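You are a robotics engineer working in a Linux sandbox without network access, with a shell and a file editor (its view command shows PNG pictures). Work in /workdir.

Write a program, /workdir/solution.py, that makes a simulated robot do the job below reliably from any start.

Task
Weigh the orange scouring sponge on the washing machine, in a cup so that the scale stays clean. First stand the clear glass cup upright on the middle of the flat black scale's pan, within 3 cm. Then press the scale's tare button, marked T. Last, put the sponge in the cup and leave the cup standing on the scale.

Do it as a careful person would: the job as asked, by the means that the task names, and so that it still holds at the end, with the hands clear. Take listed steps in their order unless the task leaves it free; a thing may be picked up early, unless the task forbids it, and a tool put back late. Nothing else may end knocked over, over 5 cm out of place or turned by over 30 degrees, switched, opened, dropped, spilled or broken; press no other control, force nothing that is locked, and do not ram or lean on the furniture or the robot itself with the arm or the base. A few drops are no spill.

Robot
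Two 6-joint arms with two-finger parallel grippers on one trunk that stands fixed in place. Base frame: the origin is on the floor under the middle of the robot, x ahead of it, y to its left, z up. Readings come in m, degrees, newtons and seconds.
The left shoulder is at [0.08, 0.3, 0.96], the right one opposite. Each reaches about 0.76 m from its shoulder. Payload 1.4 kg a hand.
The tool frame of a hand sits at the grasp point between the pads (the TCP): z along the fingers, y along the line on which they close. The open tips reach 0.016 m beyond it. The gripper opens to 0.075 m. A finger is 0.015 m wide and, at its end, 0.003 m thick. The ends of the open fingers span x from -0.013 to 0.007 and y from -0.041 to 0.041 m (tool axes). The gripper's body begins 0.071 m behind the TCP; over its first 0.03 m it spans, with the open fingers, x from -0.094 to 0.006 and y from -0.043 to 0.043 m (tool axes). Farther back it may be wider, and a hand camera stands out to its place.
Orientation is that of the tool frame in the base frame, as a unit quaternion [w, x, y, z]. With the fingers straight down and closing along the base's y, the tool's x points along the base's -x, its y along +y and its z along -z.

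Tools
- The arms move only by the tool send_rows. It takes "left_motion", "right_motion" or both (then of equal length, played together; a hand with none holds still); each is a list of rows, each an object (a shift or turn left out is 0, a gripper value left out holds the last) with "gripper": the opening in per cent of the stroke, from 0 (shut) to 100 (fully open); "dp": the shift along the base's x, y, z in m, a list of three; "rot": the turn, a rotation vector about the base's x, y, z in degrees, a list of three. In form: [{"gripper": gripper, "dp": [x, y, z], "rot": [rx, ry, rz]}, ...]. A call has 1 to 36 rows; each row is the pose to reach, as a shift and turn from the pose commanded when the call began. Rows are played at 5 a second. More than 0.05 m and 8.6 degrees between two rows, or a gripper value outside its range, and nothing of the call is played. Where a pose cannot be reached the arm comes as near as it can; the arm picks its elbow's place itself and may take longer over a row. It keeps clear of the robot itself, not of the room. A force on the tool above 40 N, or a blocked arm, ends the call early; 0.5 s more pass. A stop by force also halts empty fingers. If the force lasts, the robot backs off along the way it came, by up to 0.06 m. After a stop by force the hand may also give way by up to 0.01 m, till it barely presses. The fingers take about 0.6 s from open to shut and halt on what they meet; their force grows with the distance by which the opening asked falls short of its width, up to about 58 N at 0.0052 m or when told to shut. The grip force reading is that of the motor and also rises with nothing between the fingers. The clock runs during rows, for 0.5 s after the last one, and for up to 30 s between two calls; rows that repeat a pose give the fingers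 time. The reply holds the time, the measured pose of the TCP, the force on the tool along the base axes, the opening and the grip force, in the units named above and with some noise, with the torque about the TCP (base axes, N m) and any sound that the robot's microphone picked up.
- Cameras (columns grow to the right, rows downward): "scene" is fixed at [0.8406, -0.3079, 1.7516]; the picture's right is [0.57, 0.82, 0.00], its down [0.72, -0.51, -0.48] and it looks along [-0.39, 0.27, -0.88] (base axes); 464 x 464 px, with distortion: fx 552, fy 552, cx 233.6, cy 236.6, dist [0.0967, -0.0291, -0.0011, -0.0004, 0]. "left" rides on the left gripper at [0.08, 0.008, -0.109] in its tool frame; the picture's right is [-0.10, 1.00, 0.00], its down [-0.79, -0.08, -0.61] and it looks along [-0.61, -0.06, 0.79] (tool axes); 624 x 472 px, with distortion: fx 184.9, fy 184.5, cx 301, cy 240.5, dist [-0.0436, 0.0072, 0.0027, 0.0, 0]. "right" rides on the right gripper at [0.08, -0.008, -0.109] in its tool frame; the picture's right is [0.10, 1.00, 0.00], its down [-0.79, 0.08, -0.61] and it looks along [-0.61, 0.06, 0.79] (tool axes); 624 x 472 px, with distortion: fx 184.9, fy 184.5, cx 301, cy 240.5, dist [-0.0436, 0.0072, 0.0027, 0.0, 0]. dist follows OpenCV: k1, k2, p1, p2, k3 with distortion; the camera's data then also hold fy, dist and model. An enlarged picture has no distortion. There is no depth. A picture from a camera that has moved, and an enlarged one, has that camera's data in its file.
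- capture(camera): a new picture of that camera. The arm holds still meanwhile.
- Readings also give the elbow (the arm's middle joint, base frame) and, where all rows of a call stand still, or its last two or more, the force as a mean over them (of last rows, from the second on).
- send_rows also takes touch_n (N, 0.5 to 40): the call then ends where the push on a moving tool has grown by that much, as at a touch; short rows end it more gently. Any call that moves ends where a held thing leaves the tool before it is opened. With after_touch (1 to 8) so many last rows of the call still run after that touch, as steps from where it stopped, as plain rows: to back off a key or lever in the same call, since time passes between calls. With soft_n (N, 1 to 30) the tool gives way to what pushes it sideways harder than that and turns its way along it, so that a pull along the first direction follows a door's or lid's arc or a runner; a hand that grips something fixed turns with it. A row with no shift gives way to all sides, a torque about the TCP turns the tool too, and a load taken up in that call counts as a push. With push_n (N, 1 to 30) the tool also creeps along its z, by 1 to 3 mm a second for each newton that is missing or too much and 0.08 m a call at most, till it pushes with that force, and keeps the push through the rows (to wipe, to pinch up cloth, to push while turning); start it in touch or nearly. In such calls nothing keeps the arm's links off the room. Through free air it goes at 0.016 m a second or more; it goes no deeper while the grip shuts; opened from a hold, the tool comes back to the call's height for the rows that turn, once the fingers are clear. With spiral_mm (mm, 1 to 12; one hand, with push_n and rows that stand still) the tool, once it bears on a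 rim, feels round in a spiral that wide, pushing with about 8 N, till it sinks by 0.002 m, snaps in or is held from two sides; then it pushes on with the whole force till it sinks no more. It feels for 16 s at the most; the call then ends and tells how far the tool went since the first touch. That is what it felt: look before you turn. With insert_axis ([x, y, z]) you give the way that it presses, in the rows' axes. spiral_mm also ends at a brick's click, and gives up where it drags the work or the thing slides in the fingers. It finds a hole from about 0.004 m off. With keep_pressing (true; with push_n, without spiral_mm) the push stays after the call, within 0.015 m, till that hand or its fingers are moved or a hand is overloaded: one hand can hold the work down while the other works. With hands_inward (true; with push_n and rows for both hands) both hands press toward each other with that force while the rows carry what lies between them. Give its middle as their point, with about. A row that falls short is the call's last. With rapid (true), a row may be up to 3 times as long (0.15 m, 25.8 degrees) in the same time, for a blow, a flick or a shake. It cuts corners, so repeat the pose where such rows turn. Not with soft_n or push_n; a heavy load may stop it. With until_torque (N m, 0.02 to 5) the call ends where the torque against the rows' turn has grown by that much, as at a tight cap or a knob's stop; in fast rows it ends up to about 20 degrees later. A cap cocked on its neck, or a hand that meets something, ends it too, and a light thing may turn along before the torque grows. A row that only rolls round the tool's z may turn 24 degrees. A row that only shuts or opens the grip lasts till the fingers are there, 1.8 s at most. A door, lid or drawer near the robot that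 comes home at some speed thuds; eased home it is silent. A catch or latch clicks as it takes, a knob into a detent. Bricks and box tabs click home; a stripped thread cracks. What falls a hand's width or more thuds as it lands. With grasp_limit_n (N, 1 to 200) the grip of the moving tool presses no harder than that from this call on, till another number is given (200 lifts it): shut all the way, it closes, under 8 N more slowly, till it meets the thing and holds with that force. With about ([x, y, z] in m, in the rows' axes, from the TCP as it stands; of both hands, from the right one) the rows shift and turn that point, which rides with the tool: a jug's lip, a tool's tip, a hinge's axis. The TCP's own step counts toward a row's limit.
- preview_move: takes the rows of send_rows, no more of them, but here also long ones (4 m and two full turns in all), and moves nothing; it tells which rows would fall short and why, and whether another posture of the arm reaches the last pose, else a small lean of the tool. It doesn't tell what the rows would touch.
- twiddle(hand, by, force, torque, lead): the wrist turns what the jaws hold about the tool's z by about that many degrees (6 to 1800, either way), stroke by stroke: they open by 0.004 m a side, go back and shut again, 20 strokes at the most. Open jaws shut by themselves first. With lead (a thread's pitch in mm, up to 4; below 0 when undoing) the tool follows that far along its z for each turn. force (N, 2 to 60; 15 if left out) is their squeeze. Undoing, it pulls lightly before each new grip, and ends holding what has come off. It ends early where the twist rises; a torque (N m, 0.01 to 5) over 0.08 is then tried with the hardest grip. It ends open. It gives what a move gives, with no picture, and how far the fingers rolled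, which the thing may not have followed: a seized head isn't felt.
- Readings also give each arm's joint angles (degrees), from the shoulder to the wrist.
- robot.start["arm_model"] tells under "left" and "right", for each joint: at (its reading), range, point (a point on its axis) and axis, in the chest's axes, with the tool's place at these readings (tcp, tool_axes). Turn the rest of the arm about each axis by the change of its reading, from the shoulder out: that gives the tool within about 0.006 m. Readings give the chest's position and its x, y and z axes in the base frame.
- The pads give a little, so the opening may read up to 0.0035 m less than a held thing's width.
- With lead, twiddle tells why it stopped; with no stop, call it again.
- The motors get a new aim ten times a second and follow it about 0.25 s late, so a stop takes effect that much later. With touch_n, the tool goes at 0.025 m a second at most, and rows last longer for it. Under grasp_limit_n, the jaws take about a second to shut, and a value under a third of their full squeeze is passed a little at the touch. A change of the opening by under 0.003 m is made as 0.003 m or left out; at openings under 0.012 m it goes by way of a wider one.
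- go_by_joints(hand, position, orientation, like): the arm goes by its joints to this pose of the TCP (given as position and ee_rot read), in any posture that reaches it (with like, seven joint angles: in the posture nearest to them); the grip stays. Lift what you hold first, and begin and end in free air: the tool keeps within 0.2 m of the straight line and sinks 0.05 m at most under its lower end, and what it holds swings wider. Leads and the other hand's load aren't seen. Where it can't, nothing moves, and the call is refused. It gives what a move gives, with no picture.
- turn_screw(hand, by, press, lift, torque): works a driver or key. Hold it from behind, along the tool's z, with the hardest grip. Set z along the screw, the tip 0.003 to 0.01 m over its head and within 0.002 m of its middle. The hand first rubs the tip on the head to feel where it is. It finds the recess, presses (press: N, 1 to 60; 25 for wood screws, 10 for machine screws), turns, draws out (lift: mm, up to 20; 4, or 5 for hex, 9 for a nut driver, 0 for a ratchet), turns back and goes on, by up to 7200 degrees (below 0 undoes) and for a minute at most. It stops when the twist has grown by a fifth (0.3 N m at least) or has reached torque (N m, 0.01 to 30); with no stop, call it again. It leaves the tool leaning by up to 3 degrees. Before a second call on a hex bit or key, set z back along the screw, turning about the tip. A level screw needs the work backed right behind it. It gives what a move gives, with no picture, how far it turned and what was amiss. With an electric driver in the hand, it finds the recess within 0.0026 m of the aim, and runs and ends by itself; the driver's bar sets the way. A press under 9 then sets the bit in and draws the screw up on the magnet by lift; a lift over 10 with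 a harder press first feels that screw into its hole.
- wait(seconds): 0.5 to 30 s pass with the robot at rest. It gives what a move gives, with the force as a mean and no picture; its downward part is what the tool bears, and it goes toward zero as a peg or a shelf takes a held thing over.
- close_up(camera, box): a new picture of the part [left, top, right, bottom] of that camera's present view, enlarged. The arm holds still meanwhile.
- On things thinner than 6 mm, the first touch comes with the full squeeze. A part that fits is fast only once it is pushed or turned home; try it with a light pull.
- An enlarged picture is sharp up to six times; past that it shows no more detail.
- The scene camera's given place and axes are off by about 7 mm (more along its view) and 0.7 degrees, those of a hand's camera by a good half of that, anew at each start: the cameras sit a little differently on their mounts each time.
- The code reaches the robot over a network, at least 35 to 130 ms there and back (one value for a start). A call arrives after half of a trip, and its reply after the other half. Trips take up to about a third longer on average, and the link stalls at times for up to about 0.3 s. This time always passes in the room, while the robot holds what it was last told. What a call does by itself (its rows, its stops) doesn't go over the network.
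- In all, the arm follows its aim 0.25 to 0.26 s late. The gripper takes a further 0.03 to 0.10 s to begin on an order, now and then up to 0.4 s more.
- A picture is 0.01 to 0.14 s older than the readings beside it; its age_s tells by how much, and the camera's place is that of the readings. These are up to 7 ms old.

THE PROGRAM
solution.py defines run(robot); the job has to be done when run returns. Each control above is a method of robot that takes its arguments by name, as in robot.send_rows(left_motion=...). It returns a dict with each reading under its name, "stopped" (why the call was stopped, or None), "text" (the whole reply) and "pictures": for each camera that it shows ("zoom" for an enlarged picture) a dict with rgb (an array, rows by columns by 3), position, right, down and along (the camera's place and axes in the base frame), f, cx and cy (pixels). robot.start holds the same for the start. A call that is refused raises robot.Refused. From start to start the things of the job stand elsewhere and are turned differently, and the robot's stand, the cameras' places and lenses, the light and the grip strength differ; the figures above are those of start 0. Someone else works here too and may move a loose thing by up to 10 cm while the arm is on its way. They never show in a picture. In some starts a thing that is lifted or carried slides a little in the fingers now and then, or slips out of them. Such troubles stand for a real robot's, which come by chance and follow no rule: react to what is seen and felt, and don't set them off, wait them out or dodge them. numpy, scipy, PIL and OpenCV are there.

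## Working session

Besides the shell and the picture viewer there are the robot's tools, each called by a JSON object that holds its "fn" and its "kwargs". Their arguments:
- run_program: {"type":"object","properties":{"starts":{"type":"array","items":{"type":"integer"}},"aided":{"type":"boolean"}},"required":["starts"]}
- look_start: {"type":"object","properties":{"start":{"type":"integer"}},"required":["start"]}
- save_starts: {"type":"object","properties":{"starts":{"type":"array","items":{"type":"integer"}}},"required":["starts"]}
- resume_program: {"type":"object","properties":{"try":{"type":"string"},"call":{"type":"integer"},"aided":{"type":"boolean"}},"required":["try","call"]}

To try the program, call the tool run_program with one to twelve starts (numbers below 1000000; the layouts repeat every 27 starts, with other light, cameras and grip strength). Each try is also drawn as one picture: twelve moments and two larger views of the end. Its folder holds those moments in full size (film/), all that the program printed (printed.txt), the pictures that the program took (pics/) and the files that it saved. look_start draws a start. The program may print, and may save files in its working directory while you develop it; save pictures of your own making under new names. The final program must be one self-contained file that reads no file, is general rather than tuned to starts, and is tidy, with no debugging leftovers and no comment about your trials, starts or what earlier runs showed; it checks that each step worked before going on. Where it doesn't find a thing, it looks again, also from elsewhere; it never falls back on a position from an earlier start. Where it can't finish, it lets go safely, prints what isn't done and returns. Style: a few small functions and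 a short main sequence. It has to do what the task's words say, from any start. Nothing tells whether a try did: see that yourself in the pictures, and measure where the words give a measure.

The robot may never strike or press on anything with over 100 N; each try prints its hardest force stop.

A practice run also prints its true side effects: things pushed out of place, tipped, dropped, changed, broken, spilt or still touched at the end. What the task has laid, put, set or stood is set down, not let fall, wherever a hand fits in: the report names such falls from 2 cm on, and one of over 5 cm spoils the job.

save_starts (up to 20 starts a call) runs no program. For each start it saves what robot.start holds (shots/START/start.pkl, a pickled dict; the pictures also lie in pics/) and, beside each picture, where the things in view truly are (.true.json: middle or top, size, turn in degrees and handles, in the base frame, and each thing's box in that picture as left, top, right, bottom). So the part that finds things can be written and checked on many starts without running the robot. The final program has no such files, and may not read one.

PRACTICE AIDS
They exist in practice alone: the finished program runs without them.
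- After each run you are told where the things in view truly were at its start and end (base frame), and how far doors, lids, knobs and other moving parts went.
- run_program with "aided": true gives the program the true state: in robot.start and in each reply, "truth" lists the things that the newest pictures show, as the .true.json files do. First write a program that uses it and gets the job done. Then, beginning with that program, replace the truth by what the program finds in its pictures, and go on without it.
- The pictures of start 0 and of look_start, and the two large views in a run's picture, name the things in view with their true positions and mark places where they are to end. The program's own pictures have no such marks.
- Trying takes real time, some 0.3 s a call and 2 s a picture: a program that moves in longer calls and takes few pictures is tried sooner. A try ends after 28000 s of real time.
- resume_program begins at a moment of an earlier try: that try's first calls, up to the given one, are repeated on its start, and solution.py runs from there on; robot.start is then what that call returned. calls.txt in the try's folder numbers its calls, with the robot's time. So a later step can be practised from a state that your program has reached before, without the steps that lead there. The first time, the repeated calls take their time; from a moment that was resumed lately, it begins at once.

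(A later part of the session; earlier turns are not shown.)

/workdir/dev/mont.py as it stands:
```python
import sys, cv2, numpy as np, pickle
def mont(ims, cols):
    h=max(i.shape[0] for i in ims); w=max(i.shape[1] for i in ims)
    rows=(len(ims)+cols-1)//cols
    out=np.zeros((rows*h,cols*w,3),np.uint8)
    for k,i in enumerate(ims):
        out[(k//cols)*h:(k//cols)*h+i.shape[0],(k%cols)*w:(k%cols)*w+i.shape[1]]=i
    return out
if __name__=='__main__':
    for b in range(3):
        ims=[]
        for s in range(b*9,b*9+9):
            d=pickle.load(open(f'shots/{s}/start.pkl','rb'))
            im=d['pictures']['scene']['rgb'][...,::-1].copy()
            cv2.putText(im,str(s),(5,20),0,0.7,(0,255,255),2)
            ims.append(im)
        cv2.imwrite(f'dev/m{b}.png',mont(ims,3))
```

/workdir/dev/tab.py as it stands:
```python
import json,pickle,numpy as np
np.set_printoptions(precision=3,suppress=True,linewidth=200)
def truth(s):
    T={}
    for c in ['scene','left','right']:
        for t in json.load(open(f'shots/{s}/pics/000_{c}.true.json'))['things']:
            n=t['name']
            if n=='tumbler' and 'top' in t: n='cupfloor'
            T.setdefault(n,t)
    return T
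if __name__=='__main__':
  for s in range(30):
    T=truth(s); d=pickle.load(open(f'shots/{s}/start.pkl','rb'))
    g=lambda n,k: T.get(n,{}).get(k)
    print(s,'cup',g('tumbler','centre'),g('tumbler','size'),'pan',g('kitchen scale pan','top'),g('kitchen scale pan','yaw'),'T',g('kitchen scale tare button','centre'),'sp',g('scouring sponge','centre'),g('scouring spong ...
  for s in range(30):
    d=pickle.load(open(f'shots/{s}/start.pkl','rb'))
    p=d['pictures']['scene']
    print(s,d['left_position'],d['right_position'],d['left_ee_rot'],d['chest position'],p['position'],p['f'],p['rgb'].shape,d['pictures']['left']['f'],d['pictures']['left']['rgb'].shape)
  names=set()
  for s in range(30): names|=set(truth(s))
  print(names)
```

```bash
cd /workdir && ls && cat dev/mk.sh && cat dev/geo.py && cat dev/vis.py
```

```text
dev
pics
runs
shots
solution.py
start0
#!/bin/bash
(echo "import cv2, numpy as np"; echo "from scipy import ndimage"; echo "from scipy.spatial.transform import Rotation"; cat dev/geo.py dev/vis.py dev/core.py dev/dbg.py "$@") > solution.py
UP = np.array([0.0, 0.0, 1.0])


def unit(v):
    v = np.asarray(v, float)
    return v / np.linalg.norm(v, axis=-1, keepdims=True)


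def turn(axis, degrees):
    return Rotation.from_rotvec(np.radians(degrees) * unit(axis)).as_matrix()


def turn_between(a, b):
    """Rotation vector in degrees that takes the axes a to the axes b."""
    return Rotation.from_matrix(b @ a.T).as_rotvec(degrees=True)


def tool_axes(heading, pitch):
    """Fingers down, then tipped up toward `heading` by `pitch`."""
    return turn(UP, heading) @ turn([0, 1, 0], 180 - pitch)


class Chain:
    """Closed-form kinematics of one arm, built from its arm model."""

    def __init__(self, model, chest):
        point, axis = np.array(model["point"]) + chest, np.array(model["axis"])
        tcp, axes = np.array(model["tcp"]) + chest, np.array(model["tool_axes"]).T
        along = np.linalg.lstsq(np.c_[axis[5], -axis[6]], point[6] - point[5], rcond=None)[0][0]
        wrist = point[5] + along * axis[5]
        self.base = np.r_[point[0][:2], point[1][2]]
        self.ahead, *self.links = np.linalg.norm(np.diff([self.base, *point[[1, 3, 4]], wrist], axis=0), axis=1)
        self.wrist = axes.T @ (wrist - tcp)
        joints = [0, 1, 3, 4, 5, 6]
        self.low, self.high = np.array(model["range"])[joints].T + self.angles(tcp, axes) - np.array(model["at"])[joints]
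        self.low[2] = 0.0

    def angles(self, p, R):
        """Joint angles for a pose; the elbow's is 0 where it is out of reach."""
        upper, fore, link = self.links
        w = p + R @ self.wrist - self.base
        heading = np.arctan2(w[1], w[0])
        slope, swing, roll = Rotation.from_matrix(turn(UP, -np.degrees(heading)) @ R).as_euler("YXZ")
        slope %= 2 * np.pi
        out, up = np.hypot(*w[:2]) - self.ahead - link * np.sin(slope), w[2] - link * np.cos(slope)
        elbow = np.arccos(np.clip((out ** 2 + up ** 2 - upper ** 2 - fore ** 2) / (2 * upper * fore), -1, 1))
        lift = np.arctan2(out, up) - np.arctan2(fore * np.sin(elbow), upper + fore * np.cos(elbow))
        return np.degrees([heading, lift, elbow, slope - lift - elbow, -swing, roll])

    def pose(self, q):
        slopes = np.radians(np.cumsum(q[1:4]))
        R = turn(UP, q[0]) @ Rotation.from_euler("YXZ", [sum(q[1:4]), -q[4], q[5]], degrees=True).as_matrix()
        w = turn(UP, q[0]) @ [self.ahead + self.links @ np.sin(slopes), 0, self.links @ np.cos(slopes)]
        return self.base + w - R @ self.wrist, R

    def margin(self, p, R):
        """Degrees left to the nearest joint limit; the elbow's way to straight counts for less."""
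        q = self.angles(p, R)
        return min(*(q - self.low), *(self.high - q), 0.4 * q[2])

def project(pic, points):
    d = np.asarray(points) - pic["position"]
    depth = np.maximum(d @ pic["along"], 1e-3)
    x, y = d @ pic["right"] / depth, d @ pic["down"] / depth
    k1, k2, p1, p2, k3 = pic.get("dist", np.zeros(5))
    r2 = np.minimum(x * x + y * y, 9.0)
    g = 1 + r2 * (k1 + r2 * (k2 + r2 * k3))
    u = x * g + 2 * p1 * x * y + p2 * (r2 + 2 * x * x)
    v = y * g + p1 * (r2 + 2 * y * y) + 2 * p2 * x * y
    return np.stack([pic["cx"] + pic["f"] * u, pic["cy"] + pic.get("fy", pic["f"]) * v], -1)


def sample(image, uv):
    """The image's values at these pixels, NaN outside it."""
    return ndimage.map_coordinates(image, [uv[..., 1], uv[..., 0]], order=1, cval=np.nan)


def strokes(corners, step):
    """Cuts a polyline into short directed strokes, (n, 2, 3)."""
    corners, out = np.asarray(corners, float), []
    for a, b in zip(corners, corners[1:]):
        line = np.linspace(a, b, max(1, round(np.linalg.norm(b - a) / step)) + 1)
        out.append(np.stack([line[:-1], line[1:]], 1))
    return np.concatenate(out)


def step_edge(image):
    """Strength of a step from dark to bright along a stroke's normal."""
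    return lambda uv, n: sample(image, uv + n) - sample(image, uv - n)


def fit_edges(pic, strength, least, model, spread, reaches):
    """Moves model(x), a set of strokes, onto the picture's edges; x has zero mean and this spread.

    Returns x and, for each stroke, whether it lies on an edge (NaN outside the picture)."""
    spread = np.asarray(spread, float)
    x = np.zeros(len(spread))
    for reach in reaches:
        lines = model(x)
        ends = project(pic, lines)
        mid, n = project(pic, lines.mean(1)), unit((ends[:, 1] - ends[:, 0])[:, ::-1] * [-1, 1] + 1e-9)
        wide = np.maximum(2.5, reach * pic["f"] / np.linalg.norm(lines.mean(1) - pic["position"], axis=1))
        s = wide[:, None] * np.linspace(-1, 1, 2 * int(min(wide.max(), 60)) * 2 + 1)
        raw = strength(mid[:, None] + s[..., None] * n[:, None], n[:, None])
        g = np.nan_to_num(raw)
        rows, k = np.arange(len(g)), (g * (1 - 0.4 * (s / wide[:, None]) ** 2)).argmax(1)
        found = g[rows, k] > least
        if found.sum() < len(x):
            return x, np.zeros(len(g))
        w = np.maximum(g - 0.6 * g[rows, k, None], 0) * (abs(s - s[rows, k, None]) < 2.1) + 1e-12
        edge = mid + n * ((w * s).sum(1) / w.sum(1))[:, None]
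        soft = np.maximum(0.5, wide / 5)
        miss = lambda x: np.sum((project(pic, model(x).mean(1)) - edge) * n, 1) / soft
        for _ in range(6):
            r = miss(x)
            J = np.stack([miss(x + 1e-3 * e) - r for e in np.diag(spread)], 1) * 1e3
            w = found / (1 + r * r) ** 1.5
            x = x - spread * np.linalg.solve(J.T @ (w[:, None] * J) + np.eye(len(x)), J.T @ (w * r) + x / spread)
    return x, np.where(np.isnan(raw).any(1), np.nan, found & (abs(miss(x)) < 2))


def brightness(pic, blur=0.8):
    return np.log(cv2.GaussianBlur(pic["rgb"].astype(np.float32), (0, 0), blur).mean(2) + 25)


def colour_edge(pic):
    """Strength of any change of colour across a stroke."""
    planes = np.log(cv2.GaussianBlur(pic["rgb"].astype(np.float32), (0, 0), 0.8) + 25).transpose(2, 0, 1)
    return lambda uv, n: np.sqrt(sum(step_edge(plane)(uv, n) ** 2 for plane in planes) / 3)
```

```bash
cd /workdir && cat dev/core.py
```

```text
TOP = 0.85
JOINT_LAG = np.array([0.27, 1.0, 0.8, 0.65, 0.45, 0.35])
SCALE_SIZE, SCALE_HEIGHT = np.array([0.22, 0.17]), 0.018
DISPLAY, DISPLAY_SIZE = np.array([-0.086, 0.0]), np.array([0.024, 0.061])
PAN, TARE = np.array([0.018, 0.0, 0.0]), np.array([-0.086, -0.055, 0.003])
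FINGER = np.array([[0.0077, 0.0201, -0.045], [0.0073, 0.0069, -0.013], [0.0069, 0.0024, 0.0147],
                   [0.006, 0.0001, 0.0153], [-0.0054, -0.0004, 0.0129], [-0.0409, 0.0009, -0.03]])


def rounded_box(size, radius):
    """Closed outline in the plane z = 0, counter-clockwise."""
    corners = []
    for k, sign in enumerate([(1, 1), (-1, 1), (-1, -1), (1, -1)]):
        for a in np.radians(90 * k + np.linspace(0, 90, 5 if radius else 1)):
            corners.append([*(sign * (size / 2 - radius) + radius * np.array([np.cos(a), np.sin(a)])), 0])
    return np.array(corners + corners[:1])


def scale_strokes(pose, eye):
    """The scale's outline and display as seen from eye, dark on the same side of every stroke."""
    p, R = pose
    plate = strokes(rounded_box(SCALE_SIZE, 0.02)[::-1], 0.006) @ R.T + p
    outward = np.cross(UP, plate[:, 1] - plate[:, 0])
    plate[..., 2] -= np.where(np.sum(outward * (eye - plate[:, 0]), 1) > 0, 0.004, 0.0005)[:, None]
    display = strokes(rounded_box(DISPLAY_SIZE, 0) + [*DISPLAY, 0], 0.004) @ R.T + p
    return np.concatenate([plate, display])[:, ::-1]


def shifted(points, x, about):
    """Points turned by the rotation vector x[3:] about a place, then shifted by x[:3]."""
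    return (points - about) @ Rotation.from_rotvec(x[3:]).as_matrix().T + about + x[:3]


class Hand:
    """One arm. Its pose p, R is the reading, corrected by what its camera has seen."""

    def __init__(self, robot, side):
        self.robot, self.side = robot, side
        self.chain = Chain(robot.start["arm_model"][side], np.array(robot.start["chest position"]))
        self.shift, self.tilt, self.mount = np.zeros(3), np.eye(3), np.zeros(3)
        self.read(robot.start)
        self.aim, self.sag = (self.p, self.R), np.zeros(6)
        self.lens = reframe(robot.start["pictures"][side], self.R.T, -self.R.T @ self.p)

    p = property(lambda self: self.read_p + self.shift)
    R = property(lambda self: self.tilt @ self.read_R)

    def read(self, reply):
        get = lambda name: reply[f"{self.side}_{name}"]
        self.read_p, self.read_R = np.array(get("position")), Rotation.from_quat(np.roll(get("ee_rot"), -1)).as_matrix()
        self.width, self.force = get("gripper_width"), np.array(get("wrist_force"))
        self.last = reply
        return reply["stopped"]

    def send(self, rows, **options):
        stopped = self.read(self.robot.send_rows(**{self.side + "_motion": rows}, **options))
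        if stopped:
            self.aim = self.read_p, self.read_R
            print("  stopped:", stopped[:110])
        return stopped

    def angles(self, p, R):
        return self.chain.angles(p - self.shift, self.tilt.T @ R)

    def margin(self, p, R):
        return self.chain.margin(p - self.shift, self.tilt.T @ R)

    def bearing(self, p):
        return np.degrees(np.arctan2(*(p - self.shift - self.chain.base)[1::-1]))

    def move(self, p, R=None, step=0.025):
        """One straight move. Each joint is led by its friction's lag, and let go at the end."""
        rot = turn_between(self.R, self.R if R is None else R)
        n = int(np.clip(np.ceil(max(np.linalg.norm(p - self.p) / step, np.linalg.norm(rot) / 4)), 1, 32))
        path = np.array([self.angles(self.p + t * (p - self.p), Rotation.from_rotvec(t * rot, True).as_matrix() @ self.R)
                         for t in np.linspace(0, 1, n + 1)])
        lead = JOINT_LAG * np.tanh(np.diff(path, axis=0) * min(n, 4) / 0.25)
        (p0, R0), rows = self.aim, []
        for q in [path[0] + 0.8 * lead[0], *(path[1:] + lead), path[-1] + lead[-1], path[-1]]:
            self.aim = self.chain.pose(np.clip(q + self.sag, self.chain.low + 2, self.chain.high - 2))
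            rows.append(dict(dp=(self.aim[0] - p0).tolist(), rot=turn_between(R0, self.aim[1]).tolist()))
        return self.send(rows)

    def settle(self, p, R=None, step=0.025, within=0.0015):
        """Moves through free air until the hand is there, learning how far a load makes it sag."""
        R = self.R if R is None else R
        for _ in range(4):
            self.move(p, R, step)
            if np.linalg.norm(p - self.p) < within:
                break
            self.sag = np.clip(self.sag + 0.4 * (self.angles(p, R) - self.angles(self.p, self.R)), -2.5, 2.5)

    def jaws(self, width, rows=2, **options):
        return self.send([dict(gripper=100 * min(1, width / 0.075))] * rows, **options)

    def view(self):
        return reframe(self.lens, self.R, self.p + self.R @ self.mount)

    def look(self, points=None):
        """A picture with the camera's corrected place; enlarged to these points if any are given."""
        pic = take(self.robot, self.side, self.view(), points)
        axes = lambda c: np.c_[c["right"], c["down"], c["along"]]
        self.read_R = Rotation.from_matrix(axes(pic) @ np.linalg.inv(axes(self.lens))).as_matrix()
        self.read_p = pic["position"] - self.read_R @ self.lens["position"]
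        return {**pic, **{k: self.view()[k] for k in ("position", "right", "down", "along")}}

    def finger_strokes(self):
        one = strokes(FINGER, 0.003) + [0, self.width / 2, 0]
        return np.concatenate([one, one[:, ::-1] * [1, -1, 1]]) @ self.R.T + self.p

    def measure_mount(self):
        """Finds how the camera sits on the hand from where it sees the fingers."""
        pic = self.look(self.finger_strokes())
        lines = self.finger_strokes()
        x, hit = fit_edges(pic, colour_edge(pic), 0.06, lambda x: lines + x, [0.004] * 3, [0.01, 0.006, 0.003, 0.002, 0.002])
        if np.nanmean(hit) > 0.7:
            self.mount = self.mount - self.R.T @ x
        return np.nanmean(hit) > 0.7

    def locate(self, scale, pic=None):
        """Corrects the hand's pose by the scale's outline in its picture."""
        pic = pic or self.look()
        lines = scale_strokes(scale, pic["position"])
        x, hit = fit_edges(pic, step_edge(brightness(pic)), 0.12, lambda x: shifted(lines, x, self.p),
                           [0.01] * 3 + [0.03] * 3, [0.025, 0.02, 0.012, 0.008, 0.004, 0.002, 0.001])
        good = np.nansum(hit) > 0.42 * len(hit)
        if good:
            back = Rotation.from_rotvec(-x[3:]).as_matrix()
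            self.shift, self.tilt = self.shift - back @ x[:3], back @ self.tilt
        return good


def reframe(pic, R, p):
    """The picture with its camera turned by R and then shifted by p."""
    return {**pic, "position": R @ pic["position"] + p, **{k: R @ pic[k] for k in ("right", "down", "along")}}


def take(robot, camera, view, points=None):
    if points is None:
        return keep(robot.capture(camera=camera))["pictures"][camera]
    size = np.array(view["rgb"].shape[1::-1])
    uv = np.clip(project(view, np.reshape(points, (-1, 3))), 0, size)
    half = size / 2 * np.clip(max(1.15 * np.ptp(uv, axis=0) / size), 1 / 6, 1)
    middle = np.clip((uv.min(0) + uv.max(0)) / 2, half, size - half)
    return keep(robot.close_up(camera=camera, box=[int(v) for v in (*(middle - half), *(middle + half))]))["pictures"]["zoom"]
```

```bash
cd /workdir && cat dev/task.py && cat dev/hook.py && cat dev/dbg.py
```

```text
CUP_HEIGHT, CUP_RADIUS = 0.092, 0.039
TIP = np.array([0.007, 0.0, 0.015])
CAMERA = np.array([0.088, 0.0, -0.12])
OPEN = 0.075


def ahead(heading, forward, left=0.0, up=0.0):
    return turn(UP, heading) @ [forward, left, up]


def least_pitch(hand, poses, first, last, room=7):
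    """The most upright pitch at which the arm reaches all of poses(pitch), or None."""
    return next((pitch for pitch in range(first, last + 1) if all(hand.margin(*pose) > room for pose in poses(pitch))), None)


def pinch_pose(edge, heading, pitch, depth):
    """Fingers reaching `depth` below a point on a thing's top edge, with what they cover centred on it."""
    R, slope = tool_axes(heading, pitch), np.radians(pitch)
    return edge + ahead(heading, (depth * np.tan(slope) - 0.014 * np.cos(slope)) / 2, 0, -depth) - R @ TIP, R


def raised(hand, pose, height):
    """The pose higher up and a little nearer to the shoulder."""
    return pose[0] + ahead(hand.bearing(pose[0]), -0.25 * height, 0, height), pose[1]


def rim_pose(hand, foot, pitch):
    heading = hand.bearing(foot)
    return pinch_pose(foot + ahead(heading, 0, -CUP_RADIUS, CUP_HEIGHT), heading, pitch, 0.018)


def view_pose(hand, point):
    """A pose well above the things, from which the camera looks down at a point."""
    heading = hand.bearing(point)
    for back in np.arange(0.03, 0.3, 0.01):
        pose = lambda pitch: [(np.r_[point[:2], 1.03] + ahead(heading, -back), tool_axes(heading, pitch))]
        pitch = least_pitch(hand, pose, 20, 45)
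        if pitch:
            return pose(pitch)[0]


def draw_nearer(hand, scale, cup):
    """Draws a cup that is too far for a grip on its rim toward the robot, between the fingertips."""
    heading = hand.bearing(cup)

    def pose(pitch):
        R = tool_axes(heading, pitch)
        return np.r_[cup[:2], max(TOP + 0.077, TOP + 0.036 - (R @ CAMERA)[2])] + ahead(heading, -0.0265), R
    pitch = least_pitch(hand, lambda pitch: [pose(pitch)], 60, 75, room=3) or 76
    p, R = pose(pitch)
    hand.jaws(OPEN)
    hand.move(p + ahead(heading, -0.05, 0, 0.04), R)
    hand.settle(p + ahead(heading, -0.02), R)
    now = see_cup(hand, cup, "far")
    if np.linalg.norm(now - cup) < 0.012:
        hand.settle(p + (now - cup) * [1, 1, 0], R, step=0.005)
        hand.jaws(0.069, 3, grasp_limit_n=3)
        hand.jaws(0.069, 2, grasp_limit_n=10)
        print("drag", pitch, hand.width)
        hand.move(hand.p + ahead(heading, -0.045, 0, 0.001), R, step=0.004)
        hand.jaws(OPEN, 3)
    hand.move(hand.p + ahead(heading, -0.035, 0, 0.04))


def carry_cup(hand, scale, cup, pitch):
    pan = scale[0] + scale[1] @ PAN
    hand.jaws(0.036, 3)
    hand.settle(*raised(hand, rim_pose(hand, cup, pitch), 0.04), within=0.003)
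    now = see_cup(hand, cup, "pre")
    if np.linalg.norm(now - cup) > 0.012:
        return
    grip = rim_pose(hand, now, pitch)
    hand.move(*grip, step=0.008)
    hand.jaws(0, 5, grasp_limit_n=25)
    print("rim", pitch, "err", mm(hand.p - grip[0]), "w", hand.width)
    hand.settle(*raised(hand, grip, 0.035), step=0.01, within=0.004)
    see_cup(hand, now + [0, 0, 0.035], "lifted"); print(" lifted", mm(TRUE["tumbler"]["centre"]), TRUE["tumbler"]["tilt"], "sag", hand.sag.round(1))
    p, R = rim_pose(hand, pan, pitch)
    hand.settle(p + 0.015 * UP, R, step=0.012, within=0.003)
    see_cup(hand, pan, "overpan"); print(" over", mm(TRUE["tumbler"]["centre"] - pan), TRUE["tumbler"]["tilt"], "w", hand.width)
    hand.sag = np.zeros(6)
    hand.move(p - 0.002 * UP, R, step=0.004)
    see_cup(hand, pan, "down"); print(" down", mm(TRUE["tumbler"]["centre"] - pan), TRUE["tumbler"]["tilt"], mm(hand.p - p))
    hand.jaws(0.03, 3)
    hand.move(*raised(hand, (hand.p, R), 0.045), step=0.012)


def stand_cup(hand, scale, cup):
    pan = scale[0] + scale[1] @ PAN
    for _ in range(6):
        hand.move(*view_pose(hand, cup))
        hand.locate(scale)
        cup = see_cup(hand, cup, "view")
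        if np.linalg.norm(cup - pan) < 0.014:
            return cup
        poses = lambda pitch: [raised(hand, rim_pose(hand, foot, pitch), height) for foot in (cup, pan) for height in (0, 0.04)]
        pitch = least_pitch(hand, poses, 25, 67, room=5)
        if pitch is None:
            draw_nearer(hand, scale, cup)
        else:
            carry_cup(hand, scale, cup, pitch)
        cup = np.array(TRUE["tumbler"]["centre"]) - [0, 0, 0.046]


def press_tare(hand, scale):
    button = scale[0] + scale[1] @ TARE
    pose = lambda pitch, height: (button + height * UP - tool_axes(hand.bearing(button), pitch) @ TIP, tool_axes(hand.bearing(button), pitch))
    pitch = least_pitch(hand, lambda pitch: [pose(pitch, 0), pose(pitch, 0.12)], 30, 55)
    hand.move(*pose(pitch, 0.12))
    hand.jaws(0, 3, grasp_limit_n=10)
    hand.move(*pose(pitch, 0.06))
    print("tare", pitch, hand.locate(scale))
    for depth in (0.008, 0.016, 0.026):
        hand.settle(*pose(pitch, 0.008), step=0.015)
        hand.move(*pose(pitch, -depth), step=0.004)
        print(" press", mm(hand.p - pose(pitch, 0)[0]), hand.force, {k: v for k, v in hand.last.items() if "click" in str(v) and k != "text"}, "click" in hand.last["text"])
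        if "click" in hand.last["text"]:
            break
    log("tare", hand.look(cube(button, 0.03)), hand)
    hand.move(*pose(pitch, 0.02), step=0.01)
    hand.move(*pose(pitch, 0.12))


def put_sponge(hand, scale, cup, top, heading):
    hand.jaws(OPEN, 3)
    hand.move(*view_pose(hand, top))
    top, heading = see_sponge(hand, top, "sview")
    rim, out = cup + CUP_HEIGHT * UP, hand.bearing(cup)
    poses = lambda pitch: [pinch_pose(top, heading, pitch, 0.016), pinch_pose(top + 0.07 * UP, heading, pitch, 0.016),
                           pinch_pose(rim + 0.085 * UP, out, pitch, 0.016)]
    pitch = least_pitch(hand, poses, 30, 70, room=5)
    hand.move(*pinch_pose(top + 0.07 * UP, heading, pitch, 0.016))
    hand.settle(*pinch_pose(top + 0.03 * UP, heading, pitch, 0.016))
    top, heading = see_sponge(hand, top, "spre")
    hand.jaws(0.072)
    hand.settle(*pinch_pose(top + 0.02 * UP, heading, pitch, 0.016), step=0.01)
    p, R = pinch_pose(top, heading, pitch, 0.016)
    hand.move(p + 0.007 * UP, R, step=0.005); e1 = hand.p - p
    hand.jaws(0.063, grasp_limit_n=200)
    hand.move(p, R, step=0.003); e2 = hand.p - p
    see_sponge(hand, top, "sdown")
    for _ in range(3):
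        if not hand.jaws(0.04, 3):
            break
    print("sponge", pitch, mm(e1), mm(e2), "w", hand.width, hand.last[hand.side + "_grasp_force"], "bk", mm(TRUE["soap basket"]["centre"]))
    for _ in range(3):
        if not hand.move(p + 0.07 * UP, R, step=0.012):
            break
    p, R = pinch_pose(rim + 0.085 * UP, out, pitch, 0.016)
    hand.move(np.r_[(0.75 * hand.p + 0.25 * p)[:2], p[2]], R, step=0.015)
    hand.settle(p, R, step=0.015)
    see_cup(hand, cup + [0, 0, 0.06], "held"); s = TRUE["scouring sponge"]; A = turn(UP, out)
    scene(hand, "held", rim + 0.03 * UP)
    print(" held", mm(A.T @ (s["centre"] - rim)), "top", mm(s["top_z"] - rim[2]), [mm(A.T @ (c - rim)) for c in np.array(s["corners"])])
    hand.settle(p - 0.018 * UP, R, step=0.01)
    see_cup(hand, cup + [0, 0, 0.06], "held2")
    hand.move(p - 0.066 * UP, R, step=0.004)
    see_cup(hand, cup + [0, 0, 0.03], "in"); scene(hand, "in", rim)
    print(" in", mm(A.T @ (TRUE["scouring sponge"]["centre"] - rim)), "cup", mm(TRUE["tumbler"]["centre"] - cup))
    hand.jaws(OPEN, 3)
    hand.move(*raised(hand, (hand.p, R), 0.04), step=0.012)
    hand.jaws(0.012, 3)
    cup = see_cup(hand, cup + [0, 0, 0.03], "left"); rim = cup + CUP_HEIGHT * UP
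    print(" left", mm(A.T @ (TRUE["scouring sponge"]["centre"] - rim)))
    pitch = least_pitch(hand, lambda pitch: [pinch_pose(rim + 0.05 * UP, out, pitch, 0.0)], 20, 60)
    hand.move(*pinch_pose(rim + 0.03 * UP, out, pitch, 0.0))
    hand.move(*pinch_pose(rim, out, pitch, 0.016), step=0.005)
    hand.move(*pinch_pose(rim + 0.04 * UP, out, pitch, 0.0), step=0.012)
    hand.move(*view_pose(hand, cup))
    cup = see_cup(hand, cup, "end"); scene(hand, "end", rim - 0.03 * UP)
    print(" end", mm(A.T @ (TRUE["scouring sponge"]["centre"] - cup - CUP_HEIGHT * UP)), "cup-pan", mm(cup - scale[0] - scale[1] @ PAN))


def run(robot):
    hands = [Hand(robot, side) for side in ("left", "right")]
    for hand in hands:
        hand.move(hand.chain.base + [0.2, 0, 0.04], tool_axes(0, 15))
    scale = see_scale(robot)
    hand = min(hands, key=lambda hand: np.linalg.norm(hand.p - scale[0]))
    hand.move(*view_pose(hand, scale[0] - scale[1] @ PAN))
    print("mount", hand.measure_mount(), hand.locate(scale))
    log("survey", hand.look(), hand)
    cup = stand_cup(hand, scale, np.array(TRUE["tumbler"]["centre"]) - [0, 0, 0.046])
    press_tare(hand, scale)
    put_sponge(hand, scale, cup, np.array(TRUE["scouring sponge"]["centre"]) + [0, 0, 0.03], 0)
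    hand.move(hand.chain.base + [0.2, 0, 0.06], tool_axes(0, 20))
    scene(hand, "final", cup + 0.05 * UP, 0.12)
TRUE = {}
def keep(reply):
    TRUE.update(things(reply.get("truth", []))); return reply
mm = lambda v: ",".join(str(int(round(1000 * a))) for a in np.atleast_1d(v))
def log(tag, pic, hand=None, **more):
    LOG.append(dict(tag=tag, pic=pic, truth=dict(TRUE), **(dict(p=hand.p, R=hand.R, width=hand.width) if hand else {}), **more))
    pickle.dump(LOG, open("log.pkl", "wb"))
def see_scale(robot):
    keep(robot.start); pic = take(robot, "scene", None); log("scale", pic)
    sc = TRUE["kitchen scale"]
    scale = np.r_[sc["centre"][:2], 0.868], turn(UP, sc["yaw"] + 90)
    log("scale2", take(robot, "scene", pic, cube(scale[0] + scale[1] @ [0, 0.04, 0], 0.2) * [1, 1, 0] + [0, 0, 0.9]))
    return scale
def see_cup(hand, near, tag):
    pic = hand.look(cube(near + [0, 0, 0.045], 0.075)); log(tag, pic, hand)
    c = TRUE["tumbler"]
    if c["tilt"] > 2: print("cup tilt", c["tilt"])
    return np.array(c["centre"]) - [0, 0, 0.046]
def see_sponge(hand, near, tag):
    pic = hand.look(cube(near, 0.055)); log(tag, pic, hand)
    s = TRUE["scouring sponge"]
    return np.r_[s["centre"][:2], s["top_z"]], TRUE["soap basket"]["yaw"] + 90
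def scene(hand, tag, c, half=0.06):
    log(tag, take(hand.robot, "scene", hand.robot.start["pictures"]["scene"], cube(c, half)), hand)

import pickle
np.set_printoptions(precision=4, suppress=True, linewidth=200)
LOG = []; SHOW = 'cs'
def things(truth):
    T = {}
    for t in truth:
        if t["name"] == "tumbler" and "top" in t: continue
        T[t["name"]] = t
    return T
def cube(c, h): return np.array(c) + h * np.array([[i, j, k] for i in (-1, 1) for j in (-1, 1) for k in (-1, 1)])
def snap(h, tag, c=None, half=0.06, scene=True, hand=True):
    robot = h.robot
    c = h.p if c is None else c
    pics = []
    if hand: pics.append(h.look(cube(c, half * 0.7)))
    if scene: pics.append(take(robot, "scene", robot.start["pictures"]["scene"], cube(c, half * 0.7)))
    T = things(robot.wait(seconds=0.5)["truth"])
    for pic in pics: LOG.append(dict(tag=tag, pic=pic, p=h.p, R=h.R, width=h.width, truth=T))
    cup, sp, bk = T.get("tumbler", {}), T.get("scouring sponge", {}), T.get("soap basket", {})
    m = lambda v: "-" if v is None else ",".join(str(int(round(1000 * a))) for a in np.atleast_1d(v))
    print(tag, "p", m(h.p), "w", m(h.width), "g", h.last[h.side + "_grasp_force"], "F", h.force.round(), *(["cup", m(cup.get("centre")), cup.get("tilt")] if "c" in SHOW else []), *(["sp", m(sp.get("centre")), m(sp.get("top_z")), "bk", m(bk.get("centre")), bk.get("yaw")] if "s" in SHOW else []))
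    pickle.dump(LOG, open("log.pkl", "wb"))
    return T
def mv(h, p, R=None, n=1, width=None, **kw):
    p = np.array(p, float); R = h.R if R is None else R
    if h.margin(p, R) < 3: print("!! IK", h.angles(p, R).round())
    if width is not None and abs(width - h.width) > 0.002: h.jaws(width, 3)
    return h.move(p, R, **kw) if n == 1 else h.settle(p, R, **kw)
def heading(h, p): return np.degrees(np.arctan2(p[1] - h.chain.base[1], p[0] - h.chain.base[0]))
def begin(robot, side=None):
    T = things(robot.start["truth"])
    sc = T["kitchen scale"]; scale = (np.r_[sc["centre"][:2], 0.868], turn(UP, sc["yaw"] + 90))
    h = Hand(robot, side or ("left" if sc["centre"][1] > 0 else "right"))
    hd = heading(h, scale[0]); out = turn(UP, hd)[:, 0]
    mv(h, [0.28, h.p[1], 1.0], tool_axes(0, 15))
    mv(h, scale[0] - 0.07 * out + [0, 0, 0.17], tool_axes(hd, 25))
    h.measure_mount(); h.locate(scale)
    return h, scale, T
```

```bash
cd /workdir && cat dev/env.py dev/show.py
```

```text
import sys,pickle,json,cv2,numpy as np,glob,time
from scipy import ndimage
sys.path.insert(0,'/workdir/dev')
from mont import mont
from tab import truth
from scipy.spatial.transform import Rotation
for f in ['geo','vis','core','dbg']: exec(open(f'/workdir/dev/{f}.py').read())
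def loadpic(path):
    d=json.load(open(path+'.json'))
    for k in ['position','right','down','along','dist']:
        if k in d: d[k]=np.array(d[k],float)
    d['rgb']=cv2.imread(path+'.png')[...,::-1].copy()
    return d
def shot(s): return pickle.load(open(f'/workdir/shots/{s}/start.pkl','rb'))
def draw(pic,lines,ok=None,sc=1,im=None):
    if im is None: im=cv2.resize((255*(pic['rgb'][...,::-1]/255.)**0.75).astype(np.uint8),None,fx=sc,fy=sc,interpolation=cv2.INTER_CUBIC)
    if ok is None: ok=np.ones(len(lines))
    for e,o in zip(np.clip((project(pic,lines)+0.5)*sc-0.5,-3000,3000),ok): cv2.line(im,tuple(np.round(e[0]*16).astype(int)),tuple(np.round((e[0]*0.5+e[1]*0.5)*16).astype(int)),(0,255,0) if o==1 else (0,0,255),1,cv2.LINE_AA,4)
    return im
import sys,pickle,cv2,numpy as np
sys.path.insert(0,'/workdir/dev')
from mont import mont
# usage: show.py tags(comma) cols size RUN...
tags=sys.argv[1].split(','); S=int(sys.argv[3]); ims=[]
for run in sys.argv[4:]:
  for i,l in enumerate(pickle.load(open(f'runs/{run}/log.pkl','rb'))):
    if tags!=['all'] and l['tag'] not in tags: continue
    im=(255*(l['pic']['rgb'][...,::-1]/255.)**0.75).astype(np.uint8)
    h,w=im.shape[:2]; k=S/max(h,w); im=cv2.resize(im,None,fx=k,fy=k,interpolation=cv2.INTER_AREA if k<1 else cv2.INTER_CUBIC)
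    im=cv2.resize(im,(S,int(S*0.76))) if h!=w else np.pad(cv2.resize(im,(int(S*0.76),)*2),((0,0),(0,S-int(S*0.76)),(0,0)))
    cv2.putText(im,f"{run[4:]} {i} {l['tag']}",(4,16),0,0.5,(0,255,255),1); ims.append(im)
cv2.imwrite('dev/m.png',mont(ims,int(sys.argv[2])))
```

```bash
cd /workdir && cat dev/clr.py && cat dev/tab.py && python3 - <<'E'
import json
d=json.load(open('shots/13/pics/000_scene.true.json')) if __import__('os').path.exists('shots/13/pics/000_scene.true.json') else None
print(json.dumps(d)[:3500])
E
ls shots/13 shots/13/pics; ls runs
```

```text
exec(open('dev/env.py').read()); exec(open('dev/task.py').read())
def handpts(w):
    f=np.array([[.007,.002,.015],[.007,.007,-.013],[.007,.02,-.045],[.0,.025,-.06],[-.04,.008,-.03],[-.09,.008,-.05],[-.09,.025,-.07],[-.045,.025,-.055],[-.02,.003,-.005]])+[0,w/2,0]
    f=np.r_[f,f*[1,-1,1]]
    b=np.array([[x,y,z] for x in(-.094,-.044,.006) for y in(-.048,0,.048) for z in(-.071,-.1)])
    a=np.radians(np.arange(0,360,45)); m=np.array([[-.044+.033*np.cos(t),.033*np.sin(t),z] for t in a for z in(-.13,-.16,-.19)])
    c=np.array([[.088+i*.014,j*.02,-.12+k*.014] for i in(-1,1) for j in(-1,1) for k in(-1,1)]+[[x,0,-.12] for x in(.0,.02,.04,.06)])
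    return dict(fin=f,body=b,mot=m,cam=c)
def sdbox(P,c,h,yaw=0):
    d=abs((P-c)@turn(UP,yaw))-h; return np.linalg.norm(np.maximum(d,0),axis=1)+np.minimum(d.max(1),0)
def sdcyl(P,c,r,top):
    d=np.c_[np.linalg.norm(P[:,:2]-c,axis=1)-r,P[:,2]-top]; return np.linalg.norm(np.maximum(d,0),axis=1)+np.minimum(d.max(1),0)
OBS=dict(cup=lambda P:sdcyl(P,[0,0],.04,.96),bottle=lambda P:sdbox(P,[.052,-.248,.92],[.025,.036,.075]),pump=lambda P:sdbox(P,[.052,-.26,1.01],[.013,.027,.025]),
  powder=lambda P:sdbox(P,[.139,-.242,.956],[.0275,.0675,.107]),scale=lambda P:sdbox(P,[-.018,0,.86],[.11,.085,.011]),table=lambda P:P[:,2]-.85)
for s in (5,21,8,13,10,19,1):
    T=truth(s); d=shot(s); sc=T['kitchen scale']; A=turn(UP,sc['yaw']+90); pan=np.r_[sc['centre'][:2],0]+A@PAN
    side='left' if sc['centre'][1]>0 else 'right'; ch=Chain(d['arm_model'][side],np.array(d['chest position']))
    top=pan+A@[.006,-.147,.914]; rad=np.degrees(np.arctan2(*(top-ch.base)[1::-1])); ax=sc['yaw']+90+12+90; ax=rad+(ax-rad+90)%180-90
    radp=np.degrees(np.arctan2(*(pan-ch.base)[1::-1]))
    pin=[p for p in range(0,80) if ch.margin(*pinch_pose(pan+[0,0,1.04],radp,p,.025))>5]
    print(s,'radial',round(rad),'axis',round(ax),'insert pitch',pin[0],pin[-1])
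    for dev in (20,30):
        hd=ax+np.clip(rad-ax,-dev,dev); row=[]
        for p in range(0,75,5):
            P,R=pinch_pose(top,hd,p,.025)
            if min(ch.margin(P,R),ch.margin(P+[0,0,.06]-.015*unit((P-ch.base)*[1,1,0]),R))<5: continue
            best=min((f(((pts@R.T+P)-pan)@A).min(),n,k) for k,pts in handpts(.055).items() for n,f in OBS.items())
            row.append(f"{p}:{best[0]*1000:.0f}{best[1][:2]}-{best[2][:3]}")
        print('   dev',dev,' '.join(row))
import json,pickle,numpy as np
np.set_printoptions(precision=3,suppress=True,linewidth=200)
def truth(s):
    T={}
    for c in ['scene','left','right']:
        for t in json.load(open(f'shots/{s}/pics/000_{c}.true.json'))['things']:
            n=t['name']
            if n=='tumbler' and 'top' in t: n='cupfloor'
            T.setdefault(n,t)
    return T
if __name__=='__main__':
  for s in range(30):
    T=truth(s); d=pickle.load(open(f'shots/{s}/start.pkl','rb'))
    g=lambda n,k: T.get(n,{}).get(k)
    print(s,'cup',g('tumbler','centre'),g('tumbler','size'),'pan',g('kitchen scale pan','top'),g('kitchen scale pan','yaw'),'T',g('kitchen scale tare button','centre'),'sp',g('scouring sponge','centre'),g('scouring sponge','top_z'),'bk',g('soap basket','yaw'),'pw',g('washing powder box','yaw'))
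  for s in range(30):
    d=pickle.load(open(f'shots/{s}/start.pkl','rb'))
    p=d['pictures']['scene']
    print(s,d['left_position'],d['right_position'],d['left_ee_rot'],d['chest position'],p['position'],p['f'],p['rgb'].shape,d['pictures']['left']['f'],d['pictures']['left']['rgb'].shape)
  names=set()
  for s in range(30): names|=set(truth(s))
  print(names)
{"time_s": 0.0, "things": [{"name": "tumbler", "centre": [0.499, 0.45, 0.896], "size": [0.08, 0.078, 0.092], "yaw": -105.0, "tilt": 0, "foot_top_z": [0.85, 0.942], "box": [284, 212, 317, 255]}, {"name": "kitchen scale pan", "top": [0.528, 0.27, 0.868], "size": [0.146, 0.14], "yaw": -90.0}, {"name": "kitchen scale tare button", "centre": [0.424, 0.215, 0.869], "handles": [[0.424, 0.215, 0.871]], "moves": "slides", "axis": [0.0, 0.0, -1.0], "now": -0.0, "shut_open": [0.0, 0.002], "box": [254, 308, 261, 314]}, {"name": "scouring sponge", "centre": [0.534, 0.123, 0.884], "corners": [[0.558, 0.093, 0.902], [0.544, 0.16, 0.902], [0.511, 0.152, 0.865], [0.525, 0.087, 0.867]], "top_z": 0.914, "box": [292, 326, 315, 360]}, {"name": "kitchen scale", "centre": [0.51, 0.27, 0.859], "size": [0.17, 0.22, 0.018], "yaw": -90.0, "tilt": 0, "foot_top_z": [0.85, 0.868], "box": [247, 266, 344, 333]}, {"name": "washing machine programme dial", "centre": [0.349, 0.255, 0.768], "handles": [[0.341, 0.255, 0.768]], "moves": "turns", "axis": [1.0, 0.0, 0.0], "pivot": [0.358, 0.255, 0.768], "now": 0.0, "shut_open": [0.0, 300.0], "box": [223, 309, 231, 325]}, {"name": "detergent drawer", "centre": [0.407, 0.453, 0.767], "handles": [[0.337, 0.455, 0.765]], "moves": "slides", "axis": [-1.0, 0.0, 0.0], "now": -0.0, "shut_open": [0.0, 0.13], "box": [231, 241, 243, 278]}, {"name": "soap basket", "centre": [0.535, 0.122, 0.88], "size": [0.095, 0.085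, 0.06], "yaw": -78.0, "tilt": 0, "foot_top_z": [0.85, 0.91], "box": [281, 321, 327, 374]}, {"name": "washing machine start button", "centre": [0.353, 0.005, 0.776], "handles": [[0.349, 0.005, 0.776]], "moves": "slides", "axis": [1.0, 0.0, 0.0], "now": -0.0, "shut_open": [0.0, 0.004]}, {"name": "hand soap bottle", "centre": [0.58, 0.022, 0.922], "size": [0.072, 0.05, 0.145], "yaw": -90.0, "tilt": 0, "foot_top_z": [0.85, 0.995], "box": [309, 358, 337, 414]}, {"name": "hand soap pump", "centre": [0.58, 0.004, 1.025], "handles": [[0.58, 0.022, 1.03]], "moves": "slides", "axis": [0.0, 0.0, -1.0], "now": -0.0, "shut_open": [0.0, 0.013], "box": [323, 348, 334, 378]}, {"name": "washing powder box", "centre": [0.667, 0.028, 0.956], "size": [0.135, 0.055, 0.213], "yaw": -90.0, "tilt": 0, "foot_top_z": [0.85, 1.063], "box": [347, 315, 396, 436]}, {"name": "washing machine door", "centre": [0.346, 0.254, 0.455], "handles": [[0.305, 0.048, 0.455]], "moves": "turns", "axis": [0.0, 0.0, -1.0], "pivot": [0.338, 0.5, 0.455], "now": -0.0, "shut_open": [0.0, 92.0], "box": [198, 303, 232, 465]}]}
shots/13:
pics
start.pkl

shots/13/pics:
000_left.json
000_left.png
000_left.true.json
000_right.json
000_right.png
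000_right.true.json
000_scene.json
000_scene.png
000_scene.true.json
003_start10
004_start18
004_start2
005_start12
006_start8
007_start13
007_start23
007_start7
007_start8
008_start13
008_start18
008_start5
009_start5
010_start0
010_start17
010_start18
011_start18
011_start5
012_start18
012_start3
013_start17
013_start18
014_start1
014_start13
014_start5
```

```bash
cd /workdir && python3 dev/show.py sview,spre,sdown,held,in,final 4 380 014_start13 014_start5 && echo ok
```

```text
ok
```

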